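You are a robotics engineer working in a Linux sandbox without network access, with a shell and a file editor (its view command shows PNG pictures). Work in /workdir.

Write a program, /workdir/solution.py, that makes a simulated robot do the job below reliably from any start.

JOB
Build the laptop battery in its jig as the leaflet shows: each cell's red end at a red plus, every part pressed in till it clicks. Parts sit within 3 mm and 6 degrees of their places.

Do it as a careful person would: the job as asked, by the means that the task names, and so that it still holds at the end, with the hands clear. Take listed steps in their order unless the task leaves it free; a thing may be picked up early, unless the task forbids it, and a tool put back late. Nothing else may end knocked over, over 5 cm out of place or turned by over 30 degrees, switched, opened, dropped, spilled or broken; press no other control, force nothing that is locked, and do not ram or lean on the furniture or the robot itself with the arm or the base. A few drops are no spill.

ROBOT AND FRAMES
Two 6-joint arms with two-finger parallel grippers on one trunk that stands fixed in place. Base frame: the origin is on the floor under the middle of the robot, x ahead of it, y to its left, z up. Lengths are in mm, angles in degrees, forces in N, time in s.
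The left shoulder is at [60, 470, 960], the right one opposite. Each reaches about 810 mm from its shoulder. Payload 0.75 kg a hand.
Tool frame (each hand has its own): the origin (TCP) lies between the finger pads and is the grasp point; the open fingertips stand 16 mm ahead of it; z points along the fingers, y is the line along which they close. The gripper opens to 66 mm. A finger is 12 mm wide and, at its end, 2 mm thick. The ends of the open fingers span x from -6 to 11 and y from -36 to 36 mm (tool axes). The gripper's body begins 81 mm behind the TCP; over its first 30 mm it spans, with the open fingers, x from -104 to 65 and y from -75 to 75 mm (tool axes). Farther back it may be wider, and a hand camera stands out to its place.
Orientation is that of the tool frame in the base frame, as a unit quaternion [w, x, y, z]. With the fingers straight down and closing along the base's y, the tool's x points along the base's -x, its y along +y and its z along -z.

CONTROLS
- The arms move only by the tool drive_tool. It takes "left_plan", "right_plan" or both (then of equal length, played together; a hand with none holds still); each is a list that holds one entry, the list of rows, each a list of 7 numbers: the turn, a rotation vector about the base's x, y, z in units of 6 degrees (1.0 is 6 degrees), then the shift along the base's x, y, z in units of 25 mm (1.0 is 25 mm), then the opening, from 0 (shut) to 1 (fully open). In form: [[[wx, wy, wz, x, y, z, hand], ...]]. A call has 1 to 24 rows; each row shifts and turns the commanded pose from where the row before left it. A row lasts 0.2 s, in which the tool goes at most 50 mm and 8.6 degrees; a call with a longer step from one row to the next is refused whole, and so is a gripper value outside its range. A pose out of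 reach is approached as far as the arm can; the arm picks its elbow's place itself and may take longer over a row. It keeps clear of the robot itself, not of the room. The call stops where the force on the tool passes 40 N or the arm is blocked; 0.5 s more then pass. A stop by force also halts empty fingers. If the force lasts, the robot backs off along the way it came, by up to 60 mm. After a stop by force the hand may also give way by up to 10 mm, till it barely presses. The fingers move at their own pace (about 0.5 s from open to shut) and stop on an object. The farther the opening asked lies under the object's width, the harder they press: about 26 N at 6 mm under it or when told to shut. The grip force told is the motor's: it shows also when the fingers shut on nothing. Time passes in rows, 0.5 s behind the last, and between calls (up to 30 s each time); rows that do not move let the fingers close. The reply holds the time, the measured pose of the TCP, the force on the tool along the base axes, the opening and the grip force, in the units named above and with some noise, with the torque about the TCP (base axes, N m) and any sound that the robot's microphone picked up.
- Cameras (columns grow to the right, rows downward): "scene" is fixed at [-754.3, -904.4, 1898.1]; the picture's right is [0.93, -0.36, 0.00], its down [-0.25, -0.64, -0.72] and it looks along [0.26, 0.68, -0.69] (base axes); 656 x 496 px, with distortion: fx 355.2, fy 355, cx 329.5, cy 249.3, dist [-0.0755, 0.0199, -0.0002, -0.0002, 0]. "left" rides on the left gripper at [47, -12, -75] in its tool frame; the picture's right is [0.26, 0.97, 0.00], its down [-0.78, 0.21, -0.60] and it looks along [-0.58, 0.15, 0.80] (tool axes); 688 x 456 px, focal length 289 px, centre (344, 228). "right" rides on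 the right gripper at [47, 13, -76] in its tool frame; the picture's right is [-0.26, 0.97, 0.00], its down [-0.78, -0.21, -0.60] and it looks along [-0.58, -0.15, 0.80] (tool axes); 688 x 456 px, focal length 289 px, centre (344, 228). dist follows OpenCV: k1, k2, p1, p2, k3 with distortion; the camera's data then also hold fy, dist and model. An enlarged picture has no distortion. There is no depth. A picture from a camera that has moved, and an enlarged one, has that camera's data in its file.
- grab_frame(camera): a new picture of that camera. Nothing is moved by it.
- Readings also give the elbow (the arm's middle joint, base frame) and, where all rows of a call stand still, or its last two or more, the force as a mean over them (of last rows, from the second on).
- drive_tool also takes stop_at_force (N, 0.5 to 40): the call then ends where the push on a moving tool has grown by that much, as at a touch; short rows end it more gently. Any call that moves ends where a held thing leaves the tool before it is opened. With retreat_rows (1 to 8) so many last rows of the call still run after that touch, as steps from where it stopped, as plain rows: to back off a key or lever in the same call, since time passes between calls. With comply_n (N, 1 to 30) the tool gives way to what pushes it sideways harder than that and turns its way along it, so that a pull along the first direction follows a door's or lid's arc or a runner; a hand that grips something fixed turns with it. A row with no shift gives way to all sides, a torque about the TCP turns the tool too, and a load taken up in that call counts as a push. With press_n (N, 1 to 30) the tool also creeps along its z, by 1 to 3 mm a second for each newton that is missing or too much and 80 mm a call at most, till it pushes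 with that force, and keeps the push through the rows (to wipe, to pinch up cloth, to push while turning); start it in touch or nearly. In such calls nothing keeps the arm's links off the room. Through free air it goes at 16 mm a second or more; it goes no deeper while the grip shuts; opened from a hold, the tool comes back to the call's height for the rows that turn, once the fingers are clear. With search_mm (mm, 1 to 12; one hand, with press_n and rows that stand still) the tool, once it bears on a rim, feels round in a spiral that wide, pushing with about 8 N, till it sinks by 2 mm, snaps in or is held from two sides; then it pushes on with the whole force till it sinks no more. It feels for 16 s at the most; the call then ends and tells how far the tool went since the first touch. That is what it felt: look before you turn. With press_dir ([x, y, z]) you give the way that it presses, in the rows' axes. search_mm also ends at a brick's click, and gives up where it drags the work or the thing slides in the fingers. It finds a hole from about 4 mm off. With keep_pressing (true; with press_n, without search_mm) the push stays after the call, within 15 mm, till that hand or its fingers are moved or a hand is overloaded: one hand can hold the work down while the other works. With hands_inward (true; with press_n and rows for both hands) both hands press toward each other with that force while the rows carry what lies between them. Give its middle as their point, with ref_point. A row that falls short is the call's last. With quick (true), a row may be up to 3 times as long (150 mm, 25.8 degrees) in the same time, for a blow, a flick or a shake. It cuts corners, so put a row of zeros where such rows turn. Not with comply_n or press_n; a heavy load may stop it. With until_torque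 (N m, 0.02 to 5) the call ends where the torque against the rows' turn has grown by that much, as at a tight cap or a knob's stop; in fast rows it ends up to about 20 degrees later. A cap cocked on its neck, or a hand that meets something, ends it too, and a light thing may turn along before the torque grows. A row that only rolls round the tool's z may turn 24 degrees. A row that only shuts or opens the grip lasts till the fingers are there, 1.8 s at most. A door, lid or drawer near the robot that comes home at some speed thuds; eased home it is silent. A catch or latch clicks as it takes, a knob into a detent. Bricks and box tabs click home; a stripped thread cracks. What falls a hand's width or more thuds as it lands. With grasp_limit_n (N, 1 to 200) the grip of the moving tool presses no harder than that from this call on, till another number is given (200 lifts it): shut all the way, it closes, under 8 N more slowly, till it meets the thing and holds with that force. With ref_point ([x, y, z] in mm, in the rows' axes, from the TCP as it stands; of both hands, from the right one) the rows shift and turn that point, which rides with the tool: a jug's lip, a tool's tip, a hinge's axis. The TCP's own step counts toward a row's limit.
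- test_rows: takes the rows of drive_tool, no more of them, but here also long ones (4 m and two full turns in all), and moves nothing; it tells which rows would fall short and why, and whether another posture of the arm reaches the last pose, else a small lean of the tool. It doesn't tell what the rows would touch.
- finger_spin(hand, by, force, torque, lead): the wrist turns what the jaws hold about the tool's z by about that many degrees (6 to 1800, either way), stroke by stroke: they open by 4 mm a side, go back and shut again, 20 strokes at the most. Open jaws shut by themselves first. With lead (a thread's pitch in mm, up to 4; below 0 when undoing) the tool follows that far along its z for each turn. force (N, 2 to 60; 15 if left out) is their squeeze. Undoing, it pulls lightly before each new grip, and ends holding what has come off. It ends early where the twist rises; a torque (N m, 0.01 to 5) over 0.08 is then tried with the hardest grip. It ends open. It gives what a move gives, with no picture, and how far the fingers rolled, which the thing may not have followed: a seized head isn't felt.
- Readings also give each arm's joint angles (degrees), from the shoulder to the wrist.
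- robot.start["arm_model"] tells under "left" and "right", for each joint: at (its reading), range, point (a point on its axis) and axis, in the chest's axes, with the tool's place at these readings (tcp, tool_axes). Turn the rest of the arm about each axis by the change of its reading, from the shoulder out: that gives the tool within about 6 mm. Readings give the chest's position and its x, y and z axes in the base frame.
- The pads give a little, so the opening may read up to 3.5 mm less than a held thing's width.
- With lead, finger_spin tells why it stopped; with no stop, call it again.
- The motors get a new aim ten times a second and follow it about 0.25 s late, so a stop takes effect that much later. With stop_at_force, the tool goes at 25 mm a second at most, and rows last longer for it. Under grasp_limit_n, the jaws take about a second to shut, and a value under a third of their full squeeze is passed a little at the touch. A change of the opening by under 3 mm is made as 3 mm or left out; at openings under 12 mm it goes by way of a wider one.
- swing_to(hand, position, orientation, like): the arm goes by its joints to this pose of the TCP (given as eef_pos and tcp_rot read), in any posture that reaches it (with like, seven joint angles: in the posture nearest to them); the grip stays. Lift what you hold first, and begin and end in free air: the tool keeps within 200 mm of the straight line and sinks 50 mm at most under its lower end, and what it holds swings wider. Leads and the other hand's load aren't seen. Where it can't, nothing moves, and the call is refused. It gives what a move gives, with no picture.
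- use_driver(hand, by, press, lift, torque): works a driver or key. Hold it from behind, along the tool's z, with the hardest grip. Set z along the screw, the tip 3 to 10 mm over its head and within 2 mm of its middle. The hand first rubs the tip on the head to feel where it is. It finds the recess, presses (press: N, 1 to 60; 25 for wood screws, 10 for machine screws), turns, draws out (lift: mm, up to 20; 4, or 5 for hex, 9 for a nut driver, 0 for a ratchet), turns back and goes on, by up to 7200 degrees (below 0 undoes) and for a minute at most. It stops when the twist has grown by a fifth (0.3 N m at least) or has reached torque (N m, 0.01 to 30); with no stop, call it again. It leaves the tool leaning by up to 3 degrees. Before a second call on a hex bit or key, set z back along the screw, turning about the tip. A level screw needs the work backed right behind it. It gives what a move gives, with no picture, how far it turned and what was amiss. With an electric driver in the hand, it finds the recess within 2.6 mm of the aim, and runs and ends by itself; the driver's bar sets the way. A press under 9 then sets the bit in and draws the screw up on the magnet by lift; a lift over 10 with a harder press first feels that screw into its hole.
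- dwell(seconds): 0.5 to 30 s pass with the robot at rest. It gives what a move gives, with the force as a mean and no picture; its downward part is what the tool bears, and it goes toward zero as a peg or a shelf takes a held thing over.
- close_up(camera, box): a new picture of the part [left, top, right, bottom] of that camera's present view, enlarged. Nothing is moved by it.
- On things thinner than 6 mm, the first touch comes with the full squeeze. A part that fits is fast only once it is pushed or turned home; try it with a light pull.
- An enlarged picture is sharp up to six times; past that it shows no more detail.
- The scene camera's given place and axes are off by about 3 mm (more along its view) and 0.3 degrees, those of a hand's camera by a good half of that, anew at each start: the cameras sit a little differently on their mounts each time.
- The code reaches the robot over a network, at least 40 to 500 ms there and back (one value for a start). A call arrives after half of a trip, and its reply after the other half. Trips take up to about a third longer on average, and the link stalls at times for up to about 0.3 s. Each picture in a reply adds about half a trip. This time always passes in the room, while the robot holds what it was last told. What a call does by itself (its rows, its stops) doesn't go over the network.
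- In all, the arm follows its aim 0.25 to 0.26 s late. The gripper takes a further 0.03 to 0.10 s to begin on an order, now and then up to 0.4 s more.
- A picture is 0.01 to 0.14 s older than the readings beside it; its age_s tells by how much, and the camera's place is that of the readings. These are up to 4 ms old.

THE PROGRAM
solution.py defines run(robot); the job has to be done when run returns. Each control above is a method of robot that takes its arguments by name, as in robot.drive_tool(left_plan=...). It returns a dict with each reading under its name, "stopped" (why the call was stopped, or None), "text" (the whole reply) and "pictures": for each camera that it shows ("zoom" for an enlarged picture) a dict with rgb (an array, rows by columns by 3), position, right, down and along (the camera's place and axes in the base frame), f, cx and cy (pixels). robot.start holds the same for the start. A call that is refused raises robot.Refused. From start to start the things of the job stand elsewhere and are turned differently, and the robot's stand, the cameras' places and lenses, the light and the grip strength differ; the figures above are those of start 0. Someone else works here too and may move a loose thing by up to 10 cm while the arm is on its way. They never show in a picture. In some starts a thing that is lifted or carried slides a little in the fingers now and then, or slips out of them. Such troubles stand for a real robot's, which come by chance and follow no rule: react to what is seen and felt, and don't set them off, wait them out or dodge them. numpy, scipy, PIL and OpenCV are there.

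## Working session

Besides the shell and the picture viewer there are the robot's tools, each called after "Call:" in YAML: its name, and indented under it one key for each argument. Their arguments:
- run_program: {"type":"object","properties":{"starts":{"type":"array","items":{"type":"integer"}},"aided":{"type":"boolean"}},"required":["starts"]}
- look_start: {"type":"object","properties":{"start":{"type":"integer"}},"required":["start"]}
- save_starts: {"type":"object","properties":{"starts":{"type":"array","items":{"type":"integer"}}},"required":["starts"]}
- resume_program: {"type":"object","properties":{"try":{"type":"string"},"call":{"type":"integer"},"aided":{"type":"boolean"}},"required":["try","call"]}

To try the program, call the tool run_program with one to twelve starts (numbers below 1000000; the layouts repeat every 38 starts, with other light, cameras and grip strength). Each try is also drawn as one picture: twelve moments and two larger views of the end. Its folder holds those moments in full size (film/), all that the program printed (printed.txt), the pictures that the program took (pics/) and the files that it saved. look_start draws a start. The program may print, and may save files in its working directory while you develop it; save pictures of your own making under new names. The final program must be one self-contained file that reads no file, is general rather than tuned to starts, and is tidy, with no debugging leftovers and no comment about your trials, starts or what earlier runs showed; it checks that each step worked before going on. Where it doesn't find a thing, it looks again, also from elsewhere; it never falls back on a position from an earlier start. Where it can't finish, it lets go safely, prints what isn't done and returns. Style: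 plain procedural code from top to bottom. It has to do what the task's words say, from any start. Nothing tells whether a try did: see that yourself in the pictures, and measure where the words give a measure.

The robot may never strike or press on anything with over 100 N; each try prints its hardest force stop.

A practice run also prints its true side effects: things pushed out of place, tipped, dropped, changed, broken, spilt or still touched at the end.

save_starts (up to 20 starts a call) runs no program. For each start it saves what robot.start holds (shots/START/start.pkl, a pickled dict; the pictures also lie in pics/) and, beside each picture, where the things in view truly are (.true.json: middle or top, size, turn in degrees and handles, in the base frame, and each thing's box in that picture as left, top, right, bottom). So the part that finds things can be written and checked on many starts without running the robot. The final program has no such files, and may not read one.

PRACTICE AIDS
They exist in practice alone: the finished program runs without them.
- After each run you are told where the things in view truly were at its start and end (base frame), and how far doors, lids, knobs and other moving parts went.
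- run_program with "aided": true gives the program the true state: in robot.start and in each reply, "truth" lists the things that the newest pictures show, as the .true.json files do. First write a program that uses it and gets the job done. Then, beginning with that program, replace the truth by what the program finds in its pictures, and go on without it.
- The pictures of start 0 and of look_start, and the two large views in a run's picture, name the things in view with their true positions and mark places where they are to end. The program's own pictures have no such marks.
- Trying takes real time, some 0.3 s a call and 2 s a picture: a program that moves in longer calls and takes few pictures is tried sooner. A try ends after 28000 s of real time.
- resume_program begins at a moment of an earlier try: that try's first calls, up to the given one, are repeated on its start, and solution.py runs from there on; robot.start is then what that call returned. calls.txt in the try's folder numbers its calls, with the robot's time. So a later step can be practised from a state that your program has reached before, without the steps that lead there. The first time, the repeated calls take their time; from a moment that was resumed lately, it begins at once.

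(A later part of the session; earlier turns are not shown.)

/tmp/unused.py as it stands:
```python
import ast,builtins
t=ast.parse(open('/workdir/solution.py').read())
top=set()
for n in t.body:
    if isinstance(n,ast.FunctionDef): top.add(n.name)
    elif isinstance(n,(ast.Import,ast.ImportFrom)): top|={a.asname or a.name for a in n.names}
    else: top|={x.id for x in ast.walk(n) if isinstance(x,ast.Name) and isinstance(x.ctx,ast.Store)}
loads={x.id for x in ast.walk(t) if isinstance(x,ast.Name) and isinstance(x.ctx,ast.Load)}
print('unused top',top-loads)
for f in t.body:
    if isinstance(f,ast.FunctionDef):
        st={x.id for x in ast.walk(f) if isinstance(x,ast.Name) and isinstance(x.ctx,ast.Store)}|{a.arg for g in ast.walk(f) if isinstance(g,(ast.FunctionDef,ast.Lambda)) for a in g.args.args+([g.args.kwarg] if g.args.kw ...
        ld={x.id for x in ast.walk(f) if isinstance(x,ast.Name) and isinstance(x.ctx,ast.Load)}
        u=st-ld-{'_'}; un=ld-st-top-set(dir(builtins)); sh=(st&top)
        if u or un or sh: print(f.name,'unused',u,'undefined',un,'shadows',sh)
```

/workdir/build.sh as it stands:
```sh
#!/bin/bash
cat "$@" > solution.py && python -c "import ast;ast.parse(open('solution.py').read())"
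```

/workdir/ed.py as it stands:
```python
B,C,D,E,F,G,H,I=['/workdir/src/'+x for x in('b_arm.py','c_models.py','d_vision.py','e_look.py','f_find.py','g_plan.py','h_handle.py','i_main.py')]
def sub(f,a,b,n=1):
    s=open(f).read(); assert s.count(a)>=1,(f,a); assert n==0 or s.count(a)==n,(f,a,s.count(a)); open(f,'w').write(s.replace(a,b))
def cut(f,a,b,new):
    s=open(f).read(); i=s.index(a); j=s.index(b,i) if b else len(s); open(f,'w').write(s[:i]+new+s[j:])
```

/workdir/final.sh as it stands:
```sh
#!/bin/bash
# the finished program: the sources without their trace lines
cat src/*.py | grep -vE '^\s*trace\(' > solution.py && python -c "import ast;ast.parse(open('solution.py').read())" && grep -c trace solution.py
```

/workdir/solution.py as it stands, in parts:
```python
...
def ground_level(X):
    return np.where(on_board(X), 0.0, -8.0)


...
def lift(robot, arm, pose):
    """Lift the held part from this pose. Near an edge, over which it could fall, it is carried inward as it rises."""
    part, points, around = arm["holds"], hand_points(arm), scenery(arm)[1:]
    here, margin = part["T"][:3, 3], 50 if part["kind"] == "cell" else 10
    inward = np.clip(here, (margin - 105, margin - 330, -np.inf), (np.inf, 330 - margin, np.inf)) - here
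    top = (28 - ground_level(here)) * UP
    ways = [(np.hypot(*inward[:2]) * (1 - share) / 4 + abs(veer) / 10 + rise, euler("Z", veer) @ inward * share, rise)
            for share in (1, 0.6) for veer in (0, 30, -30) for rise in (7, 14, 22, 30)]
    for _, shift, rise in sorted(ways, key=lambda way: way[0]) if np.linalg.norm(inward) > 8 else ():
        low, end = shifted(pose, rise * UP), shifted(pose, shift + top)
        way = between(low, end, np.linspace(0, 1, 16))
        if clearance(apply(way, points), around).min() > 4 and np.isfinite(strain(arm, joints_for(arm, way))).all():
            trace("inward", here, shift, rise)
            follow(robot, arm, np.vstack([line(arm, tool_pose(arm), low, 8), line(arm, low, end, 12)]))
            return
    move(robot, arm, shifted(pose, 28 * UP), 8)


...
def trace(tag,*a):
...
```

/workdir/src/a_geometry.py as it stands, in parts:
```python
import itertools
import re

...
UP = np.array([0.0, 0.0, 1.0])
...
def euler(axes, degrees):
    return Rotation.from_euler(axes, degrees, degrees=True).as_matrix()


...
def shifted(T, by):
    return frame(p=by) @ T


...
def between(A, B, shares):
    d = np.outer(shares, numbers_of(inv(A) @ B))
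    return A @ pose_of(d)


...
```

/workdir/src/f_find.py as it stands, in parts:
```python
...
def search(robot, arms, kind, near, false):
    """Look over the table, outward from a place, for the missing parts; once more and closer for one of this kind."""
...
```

```bash
cd /workdir && awk '$1>=168 && $1<=256' runs/044_start59/trace.txt | grep -vE " look |evidence|shell" | sed 's/  */ /g' | cut -c1-175; for s in 58:194 62:232; do echo; awk -v n=${s#*:} '$1>=n-4 && $1<=n+18' runs/044_start${s%:*}/trace.txt | grep -E "lower|held| in |snap" | sed 's/  */ /g' | cut -c1-175; done
```

```text
174 held first_grasp share 0.71 seen 70 sur 1.0 paint 0.78/0.73 w 30.0 d [-0.96 1.63 0.01] [ 0.18 -0.06 0.45] at [-52.25 -71.08 67.27] true [-53, -71, 68] 41.0/56
174 held grasp share 0.82 seen 60 sur 0.6 paint 0.78/0.74 w 30.0 d [-0.08 2.74 0.68] [-0.68 -0.06 2.58] at [-52.68 -69.84 65.4 ] true [-53, -71, 68] 41.0/56
174 held grasp share 0.85 seen 61 sur 0.2 paint 0.77/0.73 w 30.0 d [0.1 3. 0.84] [-0.99 -0.13 3.31] at [-52.87 -69.45 64.72] true [-53, -71, 68] 41.0/56
174 PLAN connector [-52.25 -71.08 67.27] 0.0 r w31 tip[1, 0, 1] a[-0.0, 0.0, -1.0]
177 held first_grasp share 0.97 seen 71 sur 1.6 paint 0.62/0.59 w 30.0 d [-1.3 -1.84 0.02] [ 0.63 -0.05 0.23] at [35.58 -0.32 42.31] true [35, 0, 42] 90.0/3
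184 settle [ 0.11 -0.14 0.23 0.05 0.28 1.2 ]
187 settle [-0.01 0.09 0.26 -0.15 0.47 0.71]
190 settle [ 0.05 -0.18 -0.08 -0.71 -0.09 -1.18]
193 settle [ 0.06 -0.21 -0.1 -0.55 1.03 0.61]
194 lower want [-0. 0. 9.] is [ 0. -0.16 -0.1 -0.83 0.55 8.71] F [2.1 0.6 3. ]
195 lower want [-0. 0. -1.5] is [ 0.13 -0.33 -0.09 -0.18 0.88 5.89] F [-0.8 -2.3 10.3]
197 held grasp share 0.86 seen 72 sur 1.1 paint 0.17/0.09 w 30.0 d [-1.35 -1.77 0.01] [ 0.86 -0.05 0.34] at [36.88 0.59 17.36] true [36, 1, 16] -90.0/2
197 in 5.949959357157479
198 PLAN connector [37.55 1.04 41.11] 0.0 r w31 tip[0, 0, 1] a[0.0, 0.0, -1.0]
200 held first_grasp share 0.90 seen 72 sur 1.0 paint 0.46/0.05 w 30.0 d [-0.52 2.49 -0.36] [-0.14 0.02 0.25] at [35.83 -0.74 41.79] true [35, 0, 41] -90.0/2
204 settle [-0.06 -0.26 0.17 -0.33 0.98 1.35]
207 settle [ 0.07 0.26 -0.01 -0.97 -0.84 -1.3 ]
210 settle [ 0.13 0.09 0.14 0.28 0.75 -0.52]
213 settle [ 0.18 -0.15 -0.28 0.79 0.07 0.49]
214 lower want [ 0. -0.27 9. ] is [ 0.21 -0.16 -0.3 1.14 0.08 10.14] F [0.9 1.1 2. ]
215 lower want [ 0. -0.27 -1.5 ] is [ 0.25 -0.17 -0.32 1.13 0.19 5. ] F [-0.8 -1.9 8.4]
217 held grasp share 0.75 seen 56 sur 0.1 paint 0.00/0.14 w 30.0 d [-0.56 2.49 -0.34] [-0.09 0.03 0.3 ] at [37.73 0.29 16.56] true [37, 1, 16] -91.0/2
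217 held grasp share 0.90 seen 58 sur 0.5 paint 0.00/0.00 w 30.0 d [-0.58 9.5 -0.64] [0.46 0.06 0.37] at [38.27 0.25 16.48] true [37, 1, 16] -91.0/2
217 in 5.336097331652664
218 PLAN connector [37.34 -0.44 41.79] 0.0 r w31 tip[0, 0, 1] a[-0.0, 0.0, -1.0]
220 held first_grasp share 0.86 seen 72 sur 0.7 paint 0.45/0.05 w 30.0 d [-0.51 1.77 -0.25] [-0.14 0.03 0.28] at [37.55 0.89 41.99] true [37, 1, 41] -91.0/2
224 settle [-0.15 0.22 0.07 -1.21 -0.19 -0.97]
227 settle [ 0.08 -0.07 0.09 0.12 0.97 1.78]
230 settle [ 0.04 -0.04 0.11 0.26 0.14 0.63]
231 lower want [-0. 0.4 9. ] is [ 0.05 -0.09 0.14 1.18 0.72 10.55] F [0.9 0.3 3.2]
232 lower want [-0. 0.4 -1.5] is [-0.01 -0.06 0.21 0.93 0.79 5.57] F [-2.4 -3.5 9.4]
234 held grasp share 0.83 seen 72 sur 0.0 paint 0.00/0.14 w 30.0 d [-0.53 1.72 -0.27] [-0.13 0.03 0.31] at [37.64 0.93 17.03] true [37, 1, 16] -90.0/2
234 held grasp share 0.86 seen 57 sur 0.4 paint 0.00/0.00 w 30.0 d [-0.56 8.7 -0.56] [0.37 0.05 0.39] at [38.14 0.91 16.95] true [37, 1, 16] -90.0/2
234 in 5.752738875270582
235 PLAN connector [37.56 1.15 42.41] 0.0 r w31 tip[0, 0, 1] a[-0.0, 0.0, -1.0]
237 held first_grasp share 0.88 seen 72 sur 0.6 paint 0.41/0.05 w 30.0 d [-0.45 1.72 -0.41] [-0.13 0.01 0.24] at [36.34 -0.1 40.69] true [36, 0, 40] -90.0/2
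241 settle [ 0.1 -0.13 -0.01 -0.25 0.73 1.32]
244 settle [-0.04 -0.06 0.02 0.02 -0.16 0.48]
245 lower want [ 0. -1.01 9. ] is [-0.06 -0.05 0.01 -0.95 -1.23 9.1 ] F [1.1 1.4 3. ]
246 lower want [ 0. -1.01 -1.5 ] is [ 0.2 -0.31 0.01 -0.17 -0.19 1.73] F [-0.4 -1.7 6.9]
248 held grasp share 0.79 seen 53 sur 0.3 paint 0.00/0.09 w 30.0 d [-0.47 1.66 -0.45] [-0.01 0. 0.31] at [36.98 -0.16 13.13] true [37, 0, 13] -90.0/2
248 held grasp share 0.72 seen 53 sur 0.2 paint 0.00/0.00 w 30.0 d [-0.7 5.08 -0.41] [0.11 0.04 0.35] at [37.11 -0.19 13.08] true [37, 0, 13] -90.0/2
248 in 1.7802389183250213
249 push 5.0 tip [37.1 -0.15 14.42] F [-2.3 -3.5 7.5]
250 push 9.5 tip [37.11 -0.04 14.14] F [ 1.9 2.9 10.5]
251 !! ['heard: snap'] None right [37.44 -0.18 13.45] [-1.7 -0.7 12. ]
251 push 14.0 tip [37.44 -0.18 13.45] F [-1.7 -0.7 12. ]

191 lower want [-0. 0. 9.] is [ 0.2 0.27 -0.08 -1.73 1.03 6.89] F [-3.9 4.9 2.8]
192 lower want [-0. 0. -1.5] is [-0.48 0.3 -0.04 -1.41 -1.15 5.8 ] F [-7.7 10.2 9.7]
194 held grasp share 0.87 seen 68 sur 0.7 paint 0.75/0.68 w 9.9 d [0.08 0.43 0.25] [0.18 0.19 0.34] at [34.92 -1.11 17.31] true [35, -1, 17] 90.0/2
194 in 6.32270975452314
197 held first_grasp share 0.97 seen 60 sur 0.2 paint 0.65/0.73 w 9.9 d [-0.58 -0.93 -0.05] [-0.26 0.09 0.2 ] at [35.96 -0.09 42.4 ] true [36, 0, 43] 90.0/1
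208 lower want [-0. -0.51 9. ] is [ 0.25 0.04 0.15 1.12 -0.14 9.56] F [ 2.7 -2.3 3.2]
209 lower want [-0. -0.51 -1.5 ] is [ 0.25 0.14 0.13 0.52 -0.44 0.59] F [-0.2 2.4 4.7]
211 held grasp share 0.81 seen 54 sur 0.1 paint 0.79/0.73 w 9.9 d [-0.57 -0.85 -0.07] [-0.19 0.05 0.23] at [37.35 -0.61 12.17] true [38, -1, 13] 90.0/1
211 in 1.0801348321336965

229 lower want [-0. -0. 9.] is [ 0.41 -0.31 -0.03 0.65 0.12 10.25] F [1.7 2. 2.8]
230 lower want [-0. -0. -1.5] is [ 0.44 -0.34 -0.09 0.83 0.16 8.15] F [-3.7 -1.2 13.6]
232 held grasp share 0.80 seen 71 sur 0.2 paint 0.62/0.40 w 9.9 d [ 1.18 -0.87 0.64] [0.15 0.56 0.37] at [37.38 0.13 19.37] true [38, 1, 17] -90.0/1
232 in 8.030300065209492
235 held first_grasp share 0.84 seen 61 sur 0.5 paint 0.70/0.50 w 9.9 d [ 0.65 -0.54 0.32] [0.08 0.07 0.3 ] at [36.23 -0.79 40.94] true [37, 1, 39] -90.0/1
243 lower want [-0. -0.06 9. ] is [-0.01 0.03 0.11 -0.18 -0.17 9.89] F [2.7 1.4 2.5]
244 lower want [-0. -0.06 -1.5 ] is [-0.07 0.09 0.07 0.09 -0.84 6.83] F [-1.3 -1.3 11.8]
246 held grasp share 0.96 seen 52 sur 0.1 paint 0.68/0.50 w 9.9 d [ 0.65 -0.52 0.37] [0.12 0.06 0.32] at [36.83 -1.06 14.17] true [38, 1, 12] -89.0/3
246 in 2.873931490603823
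247 !! ['heard: snap'] None right [36.98 -1.21 17.78] [-8.3 -6.4 9.7]
```

```bash
cd /workdir && cat > /tmp/e2.py <<'EOF'
from ed import *
cut(H,'    top = (28 - ground_level(here)) * UP','        way = between(low','''    far, top = np.linalg.norm(inward), (28 - ground_level(here)) * UP
    ways = itertools.product((7, 14, 22, 30), (0, 30, -30), (1, 0.6)) if far > 8 else ()
    for rise, veer, share in sorted(ways, key=lambda way: way[0] + abs(way[1]) / 10 + far * (1 - way[2]) / 4):
        low, end = shifted(pose, rise * UP), shifted(pose, euler("Z", veer) @ inward * share + top)
''')
sub(H,'trace("inward", here, shift, rise)','trace("inward", here, inward * share, rise)')
sub('/workdir/src/a_geometry.py','import itertools\n','''"""Build the laptop battery in its jig: controller board, connector, contact plates, cells, lid.

The hand cameras find the jig and the parts by fitting models of them to the pictures. Each part is taken, passed
to the other hand if it has to be turned over, lowered into its seat and pressed until its click is heard."""

import itertools
''')
EOF
PYTHONPATH=/workdir python /tmp/e2.py && ./final.sh; python /tmp/unused.py | grep -vE "shadows \{('[xyz]',? ?)+\}"; awk 'length>120' solution.py; sed -n '/^def lift/,/^def pick/p' solution.py; grep -nE "open\(|pickle|truth|import|print\(" solution.py; cp solution.py final_045.py; cp -r src src_bak7
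```

```text
1
unused top {'run'}
def lift(robot, arm, pose):
    """Lift the held part from this pose. Near an edge, over which it could fall, it is carried inward as it rises."""
    part, points, around = arm["holds"], hand_points(arm), scenery(arm)[1:]
    here, margin = part["T"][:3, 3], 50 if part["kind"] == "cell" else 10
    inward = np.clip(here, (margin - 105, margin - 330, -np.inf), (np.inf, 330 - margin, np.inf)) - here
    far, top = np.linalg.norm(inward), (28 - ground_level(here)) * UP
    ways = itertools.product((7, 14, 22, 30), (0, 30, -30), (1, 0.6)) if far > 8 else ()
    for rise, veer, share in sorted(ways, key=lambda way: way[0] + abs(way[1]) / 10 + far * (1 - way[2]) / 4):
        low, end = shifted(pose, rise * UP), shifted(pose, euler("Z", veer) @ inward * share + top)
        way = between(low, end, np.linspace(0, 1, 16))
        if clearance(apply(way, points), around).min() > 4 and np.isfinite(strain(arm, joints_for(arm, way))).all():
            follow(robot, arm, np.vstack([line(arm, tool_pose(arm), low, 8), line(arm, low, end, 12)]))
            return
    move(robot, arm, shifted(pose, 28 * UP), 8)


def pick(robot, arm, part, hold):
6:import itertools
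7:import re
9:import cv2
10:import numpy as np
11:from scipy.spatial.transform import Rotation
1948:        print("The jig was not found.")
1962:        print("The robot refused a call:", refusal)
1968:    print("Not done: " + ", ".join(kind for kind, _ in steps) if steps else "The battery is built.")
```

Call:
run_program:
  starts: [30,31,32,33,34,35,36,37]
  aided: false

```text
start 30: the program ran to its end; ended at 1488 s after 771 calls; force stops 0; side effects: none; picture: runs/045_start30/film.png
truly, at the start (base frame, mm): controller board middle [270.0, -288.0, 750.0], turned -71.0 degrees; battery connector middle [274.0, -167.0, 753.0], turned 88.0 degrees; contact plate middle [328.0, -253.0, 757.0], turned -90.0 degrees; contact plate middle [328.0, -303.0, 757.0], turned -90.0 degrees; battery cell middle [318.0, 192.0, 757.0], turned -90.0 degrees; battery cell middle [368.0, 192.0, 757.0], turned 90.0 degrees; battery cell middle [497.0, 313.0, 749.0], turned -26.0 degrees; battery cell middle [318.0, 102.0, 757.0], turned 90.0 degrees; battery cell middle [368.0, 102.0, 757.0], turned -90.0 degrees; battery cell middle [512.0, 95.0, 757.0], turned -113.0 degrees; battery lid middle [533.0, -97.0, 755.0], turned -70.0 degrees; battery shell middle [377.0, -78.0, 758.0], turned -90.0 degrees; battery parts board middle [413.0, -78.0, 748.0], turned -90.0 degrees
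truly, at the end (base frame, mm): controller board middle [390.0, -77.0, 760.0], turned 90.0 degrees; contact plate middle [364.0, -113.0, 760.0], turned 90.0 degrees; contact plate middle [364.0, -42.0, 760.0], turned -90.0 degrees; battery cell middle [353.0, -77.0, 760.0], turned -90.0 degrees; battery cell middle [353.0, -148.0, 760.0], turned -90.0 degrees; battery cell middle [353.0, -6.0, 760.0], turned -90.0 degrees; battery cell middle [375.0, -77.0, 760.0], turned -90.0 degrees; battery cell middle [375.0, -148.0, 760.0], turned -90.0 degrees; battery cell middle [375.0, -6.0, 760.0], turned -90.0 degrees; battery lid middle [368.0, -77.0, 767.0], turned -90.0 degrees; yellow plug middle [562.0, -777.0, 745.0], turned -90.0 degrees
The battery is built.

start 31: the program ran to its end; ended at 625 s after 305 calls; force stops 0; side effects: none; picture: runs/045_start31/film.png
truly, at the start (base frame, mm): controller board middle [513.0, -253.0, 757.0], turned -90.0 degrees; battery connector middle [412.0, -372.0, 745.0], turned -78.0 degrees; contact plate middle [428.0, -203.0, 757.0], turned -90.0 degrees; battery cell middle [400.0, 341.0, 749.0], turned -173.0 degrees; battery cell middle [468.0, 242.0, 757.0], turned 90.0 degrees; battery cell middle [539.0, 331.0, 749.0], turned -162.0 degrees; battery cell middle [410.0, 195.0, 757.0], turned 180.0 degrees; battery cell middle [468.0, 152.0, 757.0], turned -90.0 degrees; battery cell middle [518.0, 152.0, 757.0], turned -90.0 degrees; battery lid middle [644.0, -175.0, 755.0], turned -124.0 degrees; battery shell middle [477.0, -28.0, 758.0], turned -90.0 degrees; battery parts board middle [513.0, -28.0, 748.0], turned -90.0 degrees
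truly, at the end (base frame, mm): controller board middle [490.0, -28.0, 760.0], turned 90.0 degrees; battery connector middle [412.0, -372.0, 745.0], turned -78.0 degrees; battery cell middle [400.0, 341.0, 749.0], turned -173.0 degrees; battery cell middle [468.0, 242.0, 757.0], turned 90.0 degrees; battery cell middle [539.0, 331.0, 749.0], turned -162.0 degrees; battery cell middle [410.0, 195.0, 757.0], turned 180.0 degrees; battery cell middle [468.0, 152.0, 757.0], turned -90.0 degrees; battery cell middle [518.0, 152.0, 757.0], turned -90.0 degrees; battery lid middle [644.0, -175.0, 755.0], turned -124.0 degrees
Not done: controller, connector, plate, plate, cell, cell, cell, cell, cell, cell, lid

start 32: the program ran to its end; ended at 1214 s after 635 calls; force stops 0; side effects: none; picture: runs/045_start32/film.png
truly, at the start (base frame, mm): controller board middle [257.0, -41.0, 750.0], turned 77.0 degrees; battery connector middle [429.0, -243.0, 753.0], turned -165.0 degrees; contact plate middle [278.0, -153.0, 757.0], turned -90.0 degrees; contact plate middle [278.0, -203.0, 757.0], turned -90.0 degrees; battery cell middle [297.0, 386.0, 749.0], turned 31.0 degrees; battery cell middle [318.0, 292.0, 757.0], turned 90.0 degrees; battery cell middle [381.0, 384.0, 749.0], turned 118.0 degrees; battery cell middle [268.0, 202.0, 757.0], turned 90.0 degrees; battery cell middle [318.0, 202.0, 757.0], turned -90.0 degrees; battery cell middle [475.0, 205.0, 757.0], turned -159.0 degrees; battery lid middle [471.0, 46.0, 755.0], turned -110.0 degrees; battery shell middle [327.0, 22.0, 758.0], turned -90.0 degrees; battery parts board middle [363.0, 22.0, 748.0], turned -90.0 degrees; battery leaflet middle [693.0, -46.0, 873.0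], turned -78.0 degrees
truly, at the end (base frame, mm): battery connector middle [355.0, 22.0, 760.0], turned -90.0 degrees; battery lid middle [318.0, 21.0, 767.0], turned -90.0 degrees; yellow plug middle [512.0, -677.0, 745.0], turned -90.0 degrees
The battery is built.

start 33: the program ran to its end; ended at 1590 s after 736 calls; force stops 0; side effects: none; picture: runs/045_start33/film.png
truly, at the start (base frame, mm): controller board middle [432.0, -328.0, 750.0], turned 80.0 degrees; battery connector middle [537.0, -318.0, 753.0], turned -52.0 degrees; contact plate middle [378.0, -303.0, 757.0], turned -90.0 degrees; contact plate middle [378.0, -353.0, 757.0], turned -90.0 degrees; battery cell middle [319.0, 92.0, 757.0], turned 53.0 degrees; battery cell middle [418.0, 142.0, 757.0], turned 90.0 degrees; battery cell middle [492.0, 177.0, 757.0], turned -58.0 degrees; battery cell middle [368.0, 52.0, 757.0], turned 90.0 degrees; battery cell middle [418.0, 52.0, 757.0], turned -90.0 degrees; battery cell middle [468.0, 52.0, 757.0], turned -90.0 degrees; battery lid middle [560.0, -44.0, 755.0], turned 93.0 degrees; battery shell middle [427.0, -128.0, 758.0], turned -90.0 degrees; battery parts board middle [463.0, -128.0, 748.0], turned -90.0 degrees
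truly, at the end (base frame, mm): battery cell middle [708.0, 323.0, 749.0], turned -55.0 degrees; battery lid middle [560.0, -44.0, 755.0], turned 93.0 degrees
truly, parts that move: door lever turns from 0 (shut) to 40 (open) degrees: -0 at the start, -0 to -0 on the way, -0 at the end
Not done: cell, lid

start 34: the program ran to its end; ended at 2253 s after 1235 calls; force stops 0; side effects: none; picture: runs/045_start34/film.png
truly, at the start (base frame, mm): controller board middle [363.0, -203.0, 757.0], turned -90.0 degrees; battery connector middle [399.0, -272.0, 753.0], turned -21.0 degrees; contact plate middle [278.0, -153.0, 757.0], turned -90.0 degrees; contact plate middle [278.0, -203.0, 757.0], turned -90.0 degrees; battery cell middle [288.0, 382.0, 749.0], turned 70.0 degrees; battery cell middle [318.0, 292.0, 757.0], turned 90.0 degrees; battery cell middle [374.0, 375.0, 749.0], turned -176.0 degrees; battery cell middle [268.0, 202.0, 757.0], turned 90.0 degrees; battery cell middle [318.0, 202.0, 757.0], turned -90.0 degrees; battery cell middle [414.0, 176.0, 757.0], turned 14.0 degrees; battery lid middle [492.0, -76.0, 755.0], turned -65.0 degrees; battery shell middle [327.0, 22.0, 758.0], turned -90.0 degrees; battery parts board middle [363.0, 22.0, 748.0], turned -90.0 degrees; battery leaflet middle [698.0, 4.0, 873.0], turned -92.0 degrees
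truly, at the end (base frame, mm): battery connector middle [355.0, 21.0, 760.0], turned -89.0 degrees; battery lid middle [318.0, 21.0, 767.0], turned -90.0 degrees; yellow plug middle [512.0, -677.0, 745.0], turned -90.0 degrees
truly, parts that move: door lever turns from 0 (shut) to 40 (open) degrees: -0 at the start, -0 to -0 on the way, -0 at the end
The battery is built.

start 35: the program ran to its end; ended at 1792 s after 824 calls; force stops 0; side effects: none; picture: runs/045_start35/film.png
truly, at the start (base frame, mm): controller board middle [510.0, -363.0, 750.0], turned 74.0 degrees; battery connector middle [431.0, -329.0, 753.0], turned 79.0 degrees; contact plate middle [378.0, -303.0, 757.0], turned -90.0 degrees; contact plate middle [378.0, -353.0, 757.0], turned -90.0 degrees; battery cell middle [342.0, 236.0, 749.0], turned -29.0 degrees; battery cell middle [418.0, 142.0, 757.0], turned 90.0 degrees; battery cell middle [480.0, 239.0, 749.0], turned -85.0 degrees; battery cell middle [325.0, 59.0, 757.0], turned 127.0 degrees; battery cell middle [418.0, 52.0, 757.0], turned -90.0 degrees; battery cell middle [505.0, 55.0, 757.0], turned -98.0 degrees; battery lid middle [548.0, -128.0, 755.0], turned -90.0 degrees; battery shell middle [427.0, -128.0, 758.0], turned -90.0 degrees; battery parts board middle [463.0, -128.0, 748.0], turned -90.0 degrees
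truly, at the end (base frame, mm): controller board middle [441.0, -128.0, 760.0], turned 90.0 degrees; contact plate middle [414.0, -93.0, 760.0], turned -90.0 degrees; battery cell middle [403.0, -128.0, 760.0], turned -90.0 degrees; battery cell middle [403.0, -57.0, 760.0], turned -90.0 degrees; battery cell middle [425.0, -57.0, 760.0], turned -90.0 degrees; battery lid middle [419.0, -128.0, 767.0], turned -90.0 degrees; battery shell middle [428.0, -128.0, 758.0], turned -90.0 degrees
The battery is built.

start 36: the program ran to its end; ended at 1664 s after 979 calls; force stops 0; side effects: none; picture: runs/045_start36/film.png
truly, at the start (base frame, mm): controller board middle [407.0, -160.0, 750.0], turned 104.0 degrees; battery connector middle [422.0, -383.0, 753.0], turned -125.0 degrees; contact plate middle [428.0, -253.0, 757.0], turned -90.0 degrees; contact plate middle [428.0, -303.0, 757.0], turned -90.0 degrees; battery cell middle [391.0, 241.0, 757.0], turned -30.0 degrees; battery cell middle [468.0, 192.0, 757.0], turned 90.0 degrees; battery cell middle [534.0, 254.0, 755.0], turned 113.0 degrees; battery cell middle [366.0, 167.0, 757.0], turned 66.0 degrees; battery cell middle [452.0, 90.0, 758.0], turned -113.0 degrees; battery cell middle [563.0, 88.0, 757.0], turned -104.0 degrees; battery lid middle [617.0, -184.0, 755.0], turned -98.0 degrees; battery shell middle [477.0, -78.0, 758.0], turned -90.0 degrees; battery parts board middle [513.0, -78.0, 748.0], turned -90.0 degrees
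truly, at the end (base frame, mm): controller board middle [491.0, -77.0, 760.0], turned 90.0 degrees; contact plate middle [464.0, -42.0, 760.0], turned 90.0 degrees; battery cell middle [453.0, -77.0, 760.0], turned -90.0 degrees; battery cell middle [475.0, -6.0, 760.0], turned -90.0 degrees; battery cell middle [453.0, -6.0, 760.0], turned -90.0 degrees; battery cell middle [475.0, -77.0, 760.0], turned -90.0 degrees; battery lid middle [469.0, -77.0, 767.0], turned -90.0 degrees
The battery is built.

start 37: the program ran to its end; ended at 1531 s after 776 calls; force stops 0; side effects: none; picture: runs/045_start37/film.png
truly, at the start (base frame, mm): controller board middle [336.0, -360.0, 748.0], turned -67.0 degrees; battery connector middle [449.0, -234.0, 753.0], turned 156.0 degrees; contact plate middle [328.0, -203.0, 757.0], turned -90.0 degrees; contact plate middle [328.0, -253.0, 757.0], turned -90.0 degrees; battery cell middle [289.0, 277.0, 757.0], turned -91.0 degrees; battery cell middle [368.0, 242.0, 757.0], turned 90.0 degrees; battery cell middle [418.0, 242.0, 757.0], turned -90.0 degrees; battery cell middle [288.0, 133.0, 757.0], turned 119.0 degrees; battery cell middle [368.0, 152.0, 757.0], turned -90.0 degrees; battery cell middle [456.0, 153.0, 757.0], turned 165.0 degrees; battery lid middle [475.0, -77.0, 755.0], turned 96.0 degrees; battery shell middle [377.0, -28.0, 758.0], turned -90.0 degrees; battery parts board middle [413.0, -28.0, 748.0], turned -90.0 degrees
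truly, at the end (base frame, mm): controller board middle [390.0, -28.0, 760.0], turned -90.0 degrees; battery connector middle [405.0, -28.0, 760.0], turned -90.0 degrees; contact plate middle [364.0, -63.0, 760.0], turned 90.0 degrees; contact plate middle [364.0, 8.0, 760.0], turned 90.0 degrees; battery cell middle [353.0, 43.0, 760.0], turned -90.0 degrees; battery cell middle [353.0, -99.0, 760.0], turned -90.0 degrees; battery cell middle [353.0, -28.0, 760.0], turned -90.0 degrees; battery cell middle [375.0, -99.0, 760.0], turned -90.0 degrees; battery cell middle [375.0, -28.0, 760.0], turned -90.0 degrees; battery cell middle [375.0, 43.0, 760.0], turned -90.0 degrees; battery lid middle [368.0, -28.0, 767.0], turned -90.0 degrees; yellow plug middle [563.0, -727.0, 745.0], turned -90.0 degrees
The battery is built.
```

```bash
cd /workdir && ./build.sh src/*.py xc.py; cat > /tmp/an.py <<'EOF'
import glob,re,sys
for f in sorted(glob.glob('runs/%s*/trace.txt'%sys.argv[1])):
    L=open(f).read().split('\n'); out=[]; last=None; p=0; steps=[]
    for l in L:
        if 'taker off' in l:
            v=re.search(r'\[(.*)\]',l).group(1)
            if v!=last and sum(float(x)**2 for x in v.split())>4: out.append(l.split()[0]+' off['+' '.join('%.1f'%float(x) for x in v.split())+']')
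            last=v
        elif '=====' in l: n=int(l.split()[0]); steps.append(n-p); p=n
        elif 'left the tool' in l: out.append(l.split()[0]+' SLIP '+re.search(r'row \d+',l).group(0)+(' THUD' if 'thud' in l else ''))
        elif re.search(r'GONE|missed|put down|draw |turned round',l) or '!!' in l and "snap'] None" not in l: out.append(re.sub(r'\s+',' ',l)[:60])
        elif re.match(r'\d+ in ([4-9]|\d\d|3\.[5-9])',l): out.append(l[:10].replace(' in ',' notin '))
    print(f.split('/')[1],sum('snap' in l for l in L),steps,'; '.join(out))
EOF
```

```text
(no output)
```

Call:
run_program:
  starts: [31,33,34]
  aided: true

```text
start 31: the program ran to its end; ended at 1524 s after 776 calls; force stops 0; side effects: none; picture: runs/046_start31/film.png
truly, at the start (base frame, mm): controller board middle [513.0, -253.0, 757.0], turned -90.0 degrees; battery connector middle [412.0, -372.0, 745.0], turned -78.0 degrees; contact plate middle [428.0, -203.0, 757.0], turned -90.0 degrees; battery cell middle [400.0, 341.0, 749.0], turned -173.0 degrees; battery cell middle [468.0, 242.0, 757.0], turned 90.0 degrees; battery cell middle [539.0, 331.0, 749.0], turned -162.0 degrees; battery cell middle [410.0, 195.0, 757.0], turned 180.0 degrees; battery cell middle [468.0, 152.0, 757.0], turned -90.0 degrees; battery cell middle [518.0, 152.0, 757.0], turned -90.0 degrees; battery lid middle [644.0, -175.0, 755.0], turned -124.0 degrees; battery shell middle [477.0, -28.0, 758.0], turned -90.0 degrees; battery parts board middle [513.0, -28.0, 748.0], turned -90.0 degrees
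truly, at the end (base frame, mm): controller board middle [491.0, -28.0, 760.0], turned -90.0 degrees; battery connector middle [506.0, -28.0, 760.0], turned -90.0 degrees; contact plate middle [464.0, 8.0, 760.0], turned 90.0 degrees; battery cell middle [453.0, 43.0, 760.0], turned -90.0 degrees; battery cell middle [453.0, -28.0, 760.0], turned -90.0 degrees; battery cell middle [475.0, 43.0, 760.0], turned -90.0 degrees; battery cell middle [475.0, -28.0, 760.0], turned -90.0 degrees; battery lid middle [469.0, -28.0, 767.0], turned -90.0 degrees
The battery is built.

start 33: the program ran to its end; ended at 1715 s after 842 calls; force stops 0; side effects: none; picture: runs/046_start33/film.png
truly, at the start (base frame, mm): controller board middle [432.0, -328.0, 750.0], turned 80.0 degrees; battery connector middle [537.0, -318.0, 753.0], turned -52.0 degrees; contact plate middle [378.0, -303.0, 757.0], turned -90.0 degrees; contact plate middle [378.0, -353.0, 757.0], turned -90.0 degrees; battery cell middle [319.0, 92.0, 757.0], turned 53.0 degrees; battery cell middle [418.0, 142.0, 757.0], turned 90.0 degrees; battery cell middle [492.0, 177.0, 757.0], turned -58.0 degrees; battery cell middle [368.0, 52.0, 757.0], turned 90.0 degrees; battery cell middle [418.0, 52.0, 757.0], turned -90.0 degrees; battery cell middle [468.0, 52.0, 757.0], turned -90.0 degrees; battery lid middle [560.0, -44.0, 755.0], turned 93.0 degrees; battery shell middle [427.0, -128.0, 758.0], turned -90.0 degrees; battery parts board middle [463.0, -128.0, 748.0], turned -90.0 degrees
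truly, at the end (base frame, mm): contact plate middle [414.0, -163.0, 760.0], turned -90.0 degrees; contact plate middle [414.0, -92.0, 760.0], turned 90.0 degrees; battery cell middle [403.0, -199.0, 760.0], turned -90.0 degrees; battery cell middle [403.0, -128.0, 760.0], turned -90.0 degrees; battery cell middle [403.0, -57.0, 760.0], turned -90.0 degrees; battery cell middle [425.0, -57.0, 760.0], turned -90.0 degrees; battery cell middle [425.0, -199.0, 760.0], turned -90.0 degrees; battery cell middle [425.0, -128.0, 760.0], turned -90.0 degrees; battery lid middle [419.0, -128.0, 767.0], turned -90.0 degrees; battery shell middle [428.0, -128.0, 758.0], turned -90.0 degrees
The battery is built.

start 34: the program ran to its end; ended at 1517 s after 756 calls; force stops 0; side effects: none; picture: runs/046_start34/film.png
truly, at the start (base frame, mm): controller board middle [363.0, -203.0, 757.0], turned -90.0 degrees; battery connector middle [399.0, -272.0, 753.0], turned -21.0 degrees; contact plate middle [278.0, -153.0, 757.0], turned -90.0 degrees; contact plate middle [278.0, -203.0, 757.0], turned -90.0 degrees; battery cell middle [288.0, 382.0, 749.0], turned 70.0 degrees; battery cell middle [318.0, 292.0, 757.0], turned 90.0 degrees; battery cell middle [374.0, 375.0, 749.0], turned -176.0 degrees; battery cell middle [268.0, 202.0, 757.0], turned 90.0 degrees; battery cell middle [318.0, 202.0, 757.0], turned -90.0 degrees; battery cell middle [414.0, 176.0, 757.0], turned 14.0 degrees; battery lid middle [492.0, -76.0, 755.0], turned -65.0 degrees; battery shell middle [327.0, 22.0, 758.0], turned -90.0 degrees; battery parts board middle [363.0, 22.0, 748.0], turned -90.0 degrees; battery leaflet middle [698.0, 4.0, 873.0],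 turned -92.0 degrees
truly, at the end (base frame, mm): battery connector middle [355.0, 22.0, 760.0], turned 90.0 degrees; battery lid middle [318.0, 22.0, 767.0], turned -90.0 degrees; yellow plug middle [512.0, -677.0, 745.0], turned -90.0 degrees
The battery is built.
```

```bash
cd /workdir && python /tmp/an.py 046; awk '$1>=60' runs/046_start31/trace.txt | grep -vE " look |settle|shell|search|spot" | sed 's/  */ /g' | cut -c1-170 | head -70
```

```text
046_start31 11 [178, 79, 40, 50, 63, 61, 63, 60, 64, 61, 55] 
046_start33 11 [133, 93, 37, 50, 61, 116, 58, 58, 69, 67, 98] 255 notin 3.6; 399 SLIP row 9
046_start34 11 [207, 71, 47, 49, 58, 56, 57, 44, 57, 50, 58] 97 notin 110.; 109 notin 21.; 123 notin 16.; 143 notin 13.; 147 put down [-70.14 -68.66 30.06] [-70.13 -69.7 28.45]; 364 notin 4.5
{'OPENBLAS_NUM_THREADS': '1', 'OMP_NUM_THREADS': '1'} 2
62 seen controller share 0.72 seen 297 sur 0.9 paint 0.40/1.00 [ 0.28 3.44 -0.03 44.96 -225.14 8.48] true [45, -225, 9] -90.0/0
65 seen controller share 0.76 seen 451 sur 0.4 paint 0.37/1.00 [ 0.26 2.37 -0.04 44.83 -225.07 8.8 ] true [45, -225, 9] -90.0/0
119 seen controller share 0.56 seen 138 sur 0.4 paint 0.44/1.00 [ 3.34 0.33 179.89 45.05 -225.09 8.67] true [45, -225, 9] -90.0/0
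119 evidence 0.9229697883810116
122 seen controller share 0.69 seen 296 sur 0.5 paint 0.39/1.00 [ 6.65 0.27 179.67 44.96 -225.03 8.3 ] true [45, -225, 9] -90.0/0
125 seen controller share 0.75 seen 463 sur 0.0 paint 0.37/1.00 [ 3.64 -0.08 179.97 44.82 -224.97 8.69] true [45, -225, 9] -90.0/0
129 seen controller share 0.78 seen 468 sur 0.1 paint 0.34/1.00 [ 3.9 -0.29 179.92 44.8 -224.89 8.71] true [45, -225, 9] -90.0/0
132 seen controller share 0.81 seen 468 sur 0.1 paint 0.32/1.00 [ 2.15 -0.3 179.83 44.85 -224.97 8.87] true [45, -225, 9] -90.0/0
132 off 226.36525617009787 False False 0
132 PLAN controller [ 45.05 -225.09 8.67] 0.5 r w5 tip[0, 1, 3] a[0.0, -0.3, -1.0]
136 pick share 0.76 seen 198 sur 0.6 paint 0.64/0.78 [ 45.13 -225.22 9.16] true [45, -225, 9] -90.0/0
150 held first_grasp share 0.77 seen 154 sur 0.9 paint 0.51/0.44 w 4.1 d [-1.53 0.28 -0.21] [ 0.44 0.13 -0.19] at [ 46.64 -225.32 41.32] true [46, -225, 41] -90.0/2
150 PLAN controller [ 46.64 -225.32 41.32] 0.9 r w5 tip[0, 1, 2] a[0.0, -0.3, -1.0]
153 held first_grasp share 0.87 seen 157 sur 0.8 paint 0.41/0.19 w 4.1 d [-0.99 1.24 0.15] [ 0.58 -0.01 -0.16] at [17.74 3.61 37.4 ] true [18, 4, 37] -90.0/6
167 lower want [ 2.86 -2.25 3.99] is [ 3.08 -0.14 0.17 0.16 -1.51 5.22] F [-12.2 -10.6 2.5]
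168 lower want [-0. -0.5 -1.5] is [ 0.43 -0.24 -0.13 1.27 -0.54 1.58] F [-12.3 -12.4 4. ]
170 held grasp share 0.81 seen 140 sur 0.0 paint 0.43/0.31 w 3.8 d [-0.98 1.28 0.18] [ 0.59 -0.03 -0.19] at [22.37 0.13 13.65] true [22, 0, 13] -90.0/0
170 in 2.4116948026049037
171 push 5.0 tip [22.39 -1.07 15.81] F [-6. -7.1 6.3]
172 !! ['heard: snap'] None right [21.89 -1.62 14.67] [5.2 3. 9.6]
172 push 9.5 tip [21.89 -1.62 14.67] F [5.2 3. 9.6]
178 seen controller share 0.89 seen 160 sur 0.8 paint 0.66/0.44 [ 0.37 0.04 180. 22.07 0.03 12.21] true [22, 0, 12] -90.0/0
178 off 0.09410803478405363 True True 0
178 ========= controller [21.4 0. 12. ] cpu 35 t 421.0
180 seen connector share 0.98 seen 61 sur 0.9 paint 0.73/1.00 [ -11.02 92.64 8.85 -57.14 -343.86 -2.46] true [-56, -344, -3] -78.0/90
180 evidence -1.8962206353327256
182 seen connector share 0.82 seen 137 sur 0.0 paint 0.70/1.00 [ -10.18 91.4 9.44 -56.63 -343.86 -2.57] true [-56, -344, -3] -78.0/90
182 evidence -3.3924620072010097
182 off 361.0070367823694 False False 0
182 PLAN connector [ -56.63 -343.86 -2.57] 5.2 r w17 tip[-3, -8, 0] a[-1.0, 0.3, 0.0] | l w11 tip[0, 12, 5] a[0.0, -0.5, -0.9] @[-62, 112, 65]
186 pick share 1.00 seen 42 sur 0.9 paint 0.86/1.00 [ -56.13 -343.41 -2.27] true [-56, -344, -3] -78.0/90
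195 inward [ -56.13 -343.41 -2.27] [ 0. 14.04 0. ] 7
197 held first_grasp share 0.97 seen 69 sur 1.7 paint 0.81/0.79 w 16.2 d [-1.31 -0.77 -1.08] [ 0.43 -0.37 0.26] at [ -56.22 -329.54 35.31] true [-56, -330, 36] -76.0/90
197 PLAN connector [ -56.22 -329.54 35.31] 5.0 r w17 tip[-3, -9, 0] a[-1.0, 0.3, 0.0] | l w11 tip[0, 12, 5] a[0.0, -0.5, -0.9] @[-62, 112, 65]
201 held first_grasp share 0.86 seen 69 sur 1.3 paint 0.68/0.71 w 15.9 d [-0.99 0.72 -0.76] [ 0.71 -0.26 0.03] at [-63.9 111.55 64.31] true [-64, 111, 65] 179.0/77
206 offer share 0.96 seen 49 sur 0.3 paint 0.72/0.64 [ 0.08 0.29 -0.03 0.8 0.1 -0.03] [-64.16 111.29 65.15] true [-64, 111, 65] 179.0/77
208 offer share 0.89 seen 57 sur 0.7 paint 0.69/0.55 [ 0.23 -0.65 0.71 0.28 -0.03 -0.64] [-64. 110.9 64.51] true [-64, 111, 65] 179.0/77
216 taker off [ 0.1 -0.15 -0.81]
216 taker off [ 0.1 -0.15 -0.81]
216 taker off [ 0.1 -0.15 -0.81]
223 held first_grasp share 0.90 seen 61 sur 0.6 paint 0.51/0.77 w 10.0 d [ 0.6 -0.51 0.55] [-0.1 0.16 0.19] at [-63.28 110.6 64.43] true [-64, 111, 64] 179.0/77
223 PLAN connector [-63.28 110.6 64.43] 0.7 l w11 tip[0, 13, 5] a[-0.0, -0.5, -0.9]
226 held first_grasp share 0.88 seen 64 sur 3.8 paint 0.76/0.86 w 9.7 d [ 0.1 -5.72 0.17] [-1.68 0.01 1.04] at [36.83 1.1 42.03] true [37, 1, 41] -90.0/6
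240 lower want [0. 0. 9.] is [ 0.15 -0.09 0.05 0.14 0.17 9.15] F [-10.4 8. 3.8]
241 lower want [ 0. 0. -1.5] is [-0.12 -0.08 0.06 0.58 -0.31 1.81] F [-11.9 9.6 5.8]
243 held grasp share 0.73 seen 52 sur 0.1 paint 0.80/0.77 w 9.7 d [ 0.09 -5.8 0.15] [-1.7 -0.05 1.09] at [37.37 -0.49 13.19] true [37, -1, 13] -90.0/2
243 held grasp share 0.87 seen 53 sur 0.3 paint 0.80/0.77 w 9.7 d [ 0.06 -7.31 0.26] [-1.91 -0.02 1.36] at [37.34 -0.48 12.85] true [37, -1, 13] -90.0/2
243 in 1.8727407071903412
244 push 5.0 tip [37.53 11.73 18.71] F [-6.8 5. 6.8]
245 push 9.5 tip [37.95 12.23 17.69] F [-3.5 3.8 10.2]
246 !! ['heard: snap'] None left [37.59 12.35 16.96] [-9.8 7.2 13.1]
246 push 14.0 tip [37.59 12.35 16.96] F [-9.8 7.2 13.1]
257 seen connector share 0.92 seen 65 sur 1.1 paint 0.81/0.82 [ 0.08 -0.93 -0.16 37.02 -0.06 11.55] true [37, 0, 12] -90.0/0
257 off 0.13099067288028118 True True 0
257 ========= connector [36.7 0. 11.5] cpu 42 t 578.6
259 seen plate share 0.86 seen 127 sur 2.4 paint 0.62/1.00 [ -2.78 3.12 90.32 -40.84 -175.81 7.91] true [-40, -175, 9] -90.0/0
259 evidence inf
261 seen plate share 0.91 seen 208 sur 1.8 paint 0.69/1.00 [ -0.51 0.58 89.83 -40.34 -175.11 9.37] true [-40, -175, 9] -90.0/0
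261 evidence inf
261 off 144.22336020662092 False False 0
261 PLAN plate [ -40.34 -175.11 9.37] 0.1 r w4 tip[0, 10, 1] a[0.0, -0.0, -1.0]
264 pick share 0.86 seen 136 sur 0.3 paint 0.62/1.00 [ -40.25 -174.86 9.16] true [-40, -175, 9] -90.0/0
275 held first_grasp share 0.88 seen 150 sur 0.5 paint 0.59/0.65 w 3.0 d [-1.19 -0.04 -0.15] [ 0.02 -0.04 -0.09] at [ -40.35 -174.93 38.95] true [-40, -175, 39] -90.0/0
275 PLAN plate [ -40.35 -174.93 38.95] 0.0 r w4 tip[0, 9, 2] a[0.0, -0.0, -1.0]
278 held first_grasp share 0.85 seen 150 sur 0.5 paint 0.43/0.35 w 3.0 d [-1.28 0.54 -0.06] [ 0.09 0.05 -0.22] at [ -4.1 -33.61 43.78] true [-3, -34, 44] -90.0/2
286 lower want [-0. 0. 9.] is [ 0.2 -0.02 0.28 0.14 0.5 8.77] F [0. 1. 3.8]
287 lower want [-0. 0. -1.5] is [ 0.32 -0.12 0.2 0.27 0.22 1.03] F [1.2 1.7 6.7]
289 held grasp share 0.92 seen 123 sur 0.1 paint 0.45/0.29 w 3.0 d [-1.36 0.54 -0.12] [ 0.13 0. -0.25] at [ -4.04 -35.32 13.13] true [-3, -36, 13] -90.0/2
289 in 1.314723924219964
```

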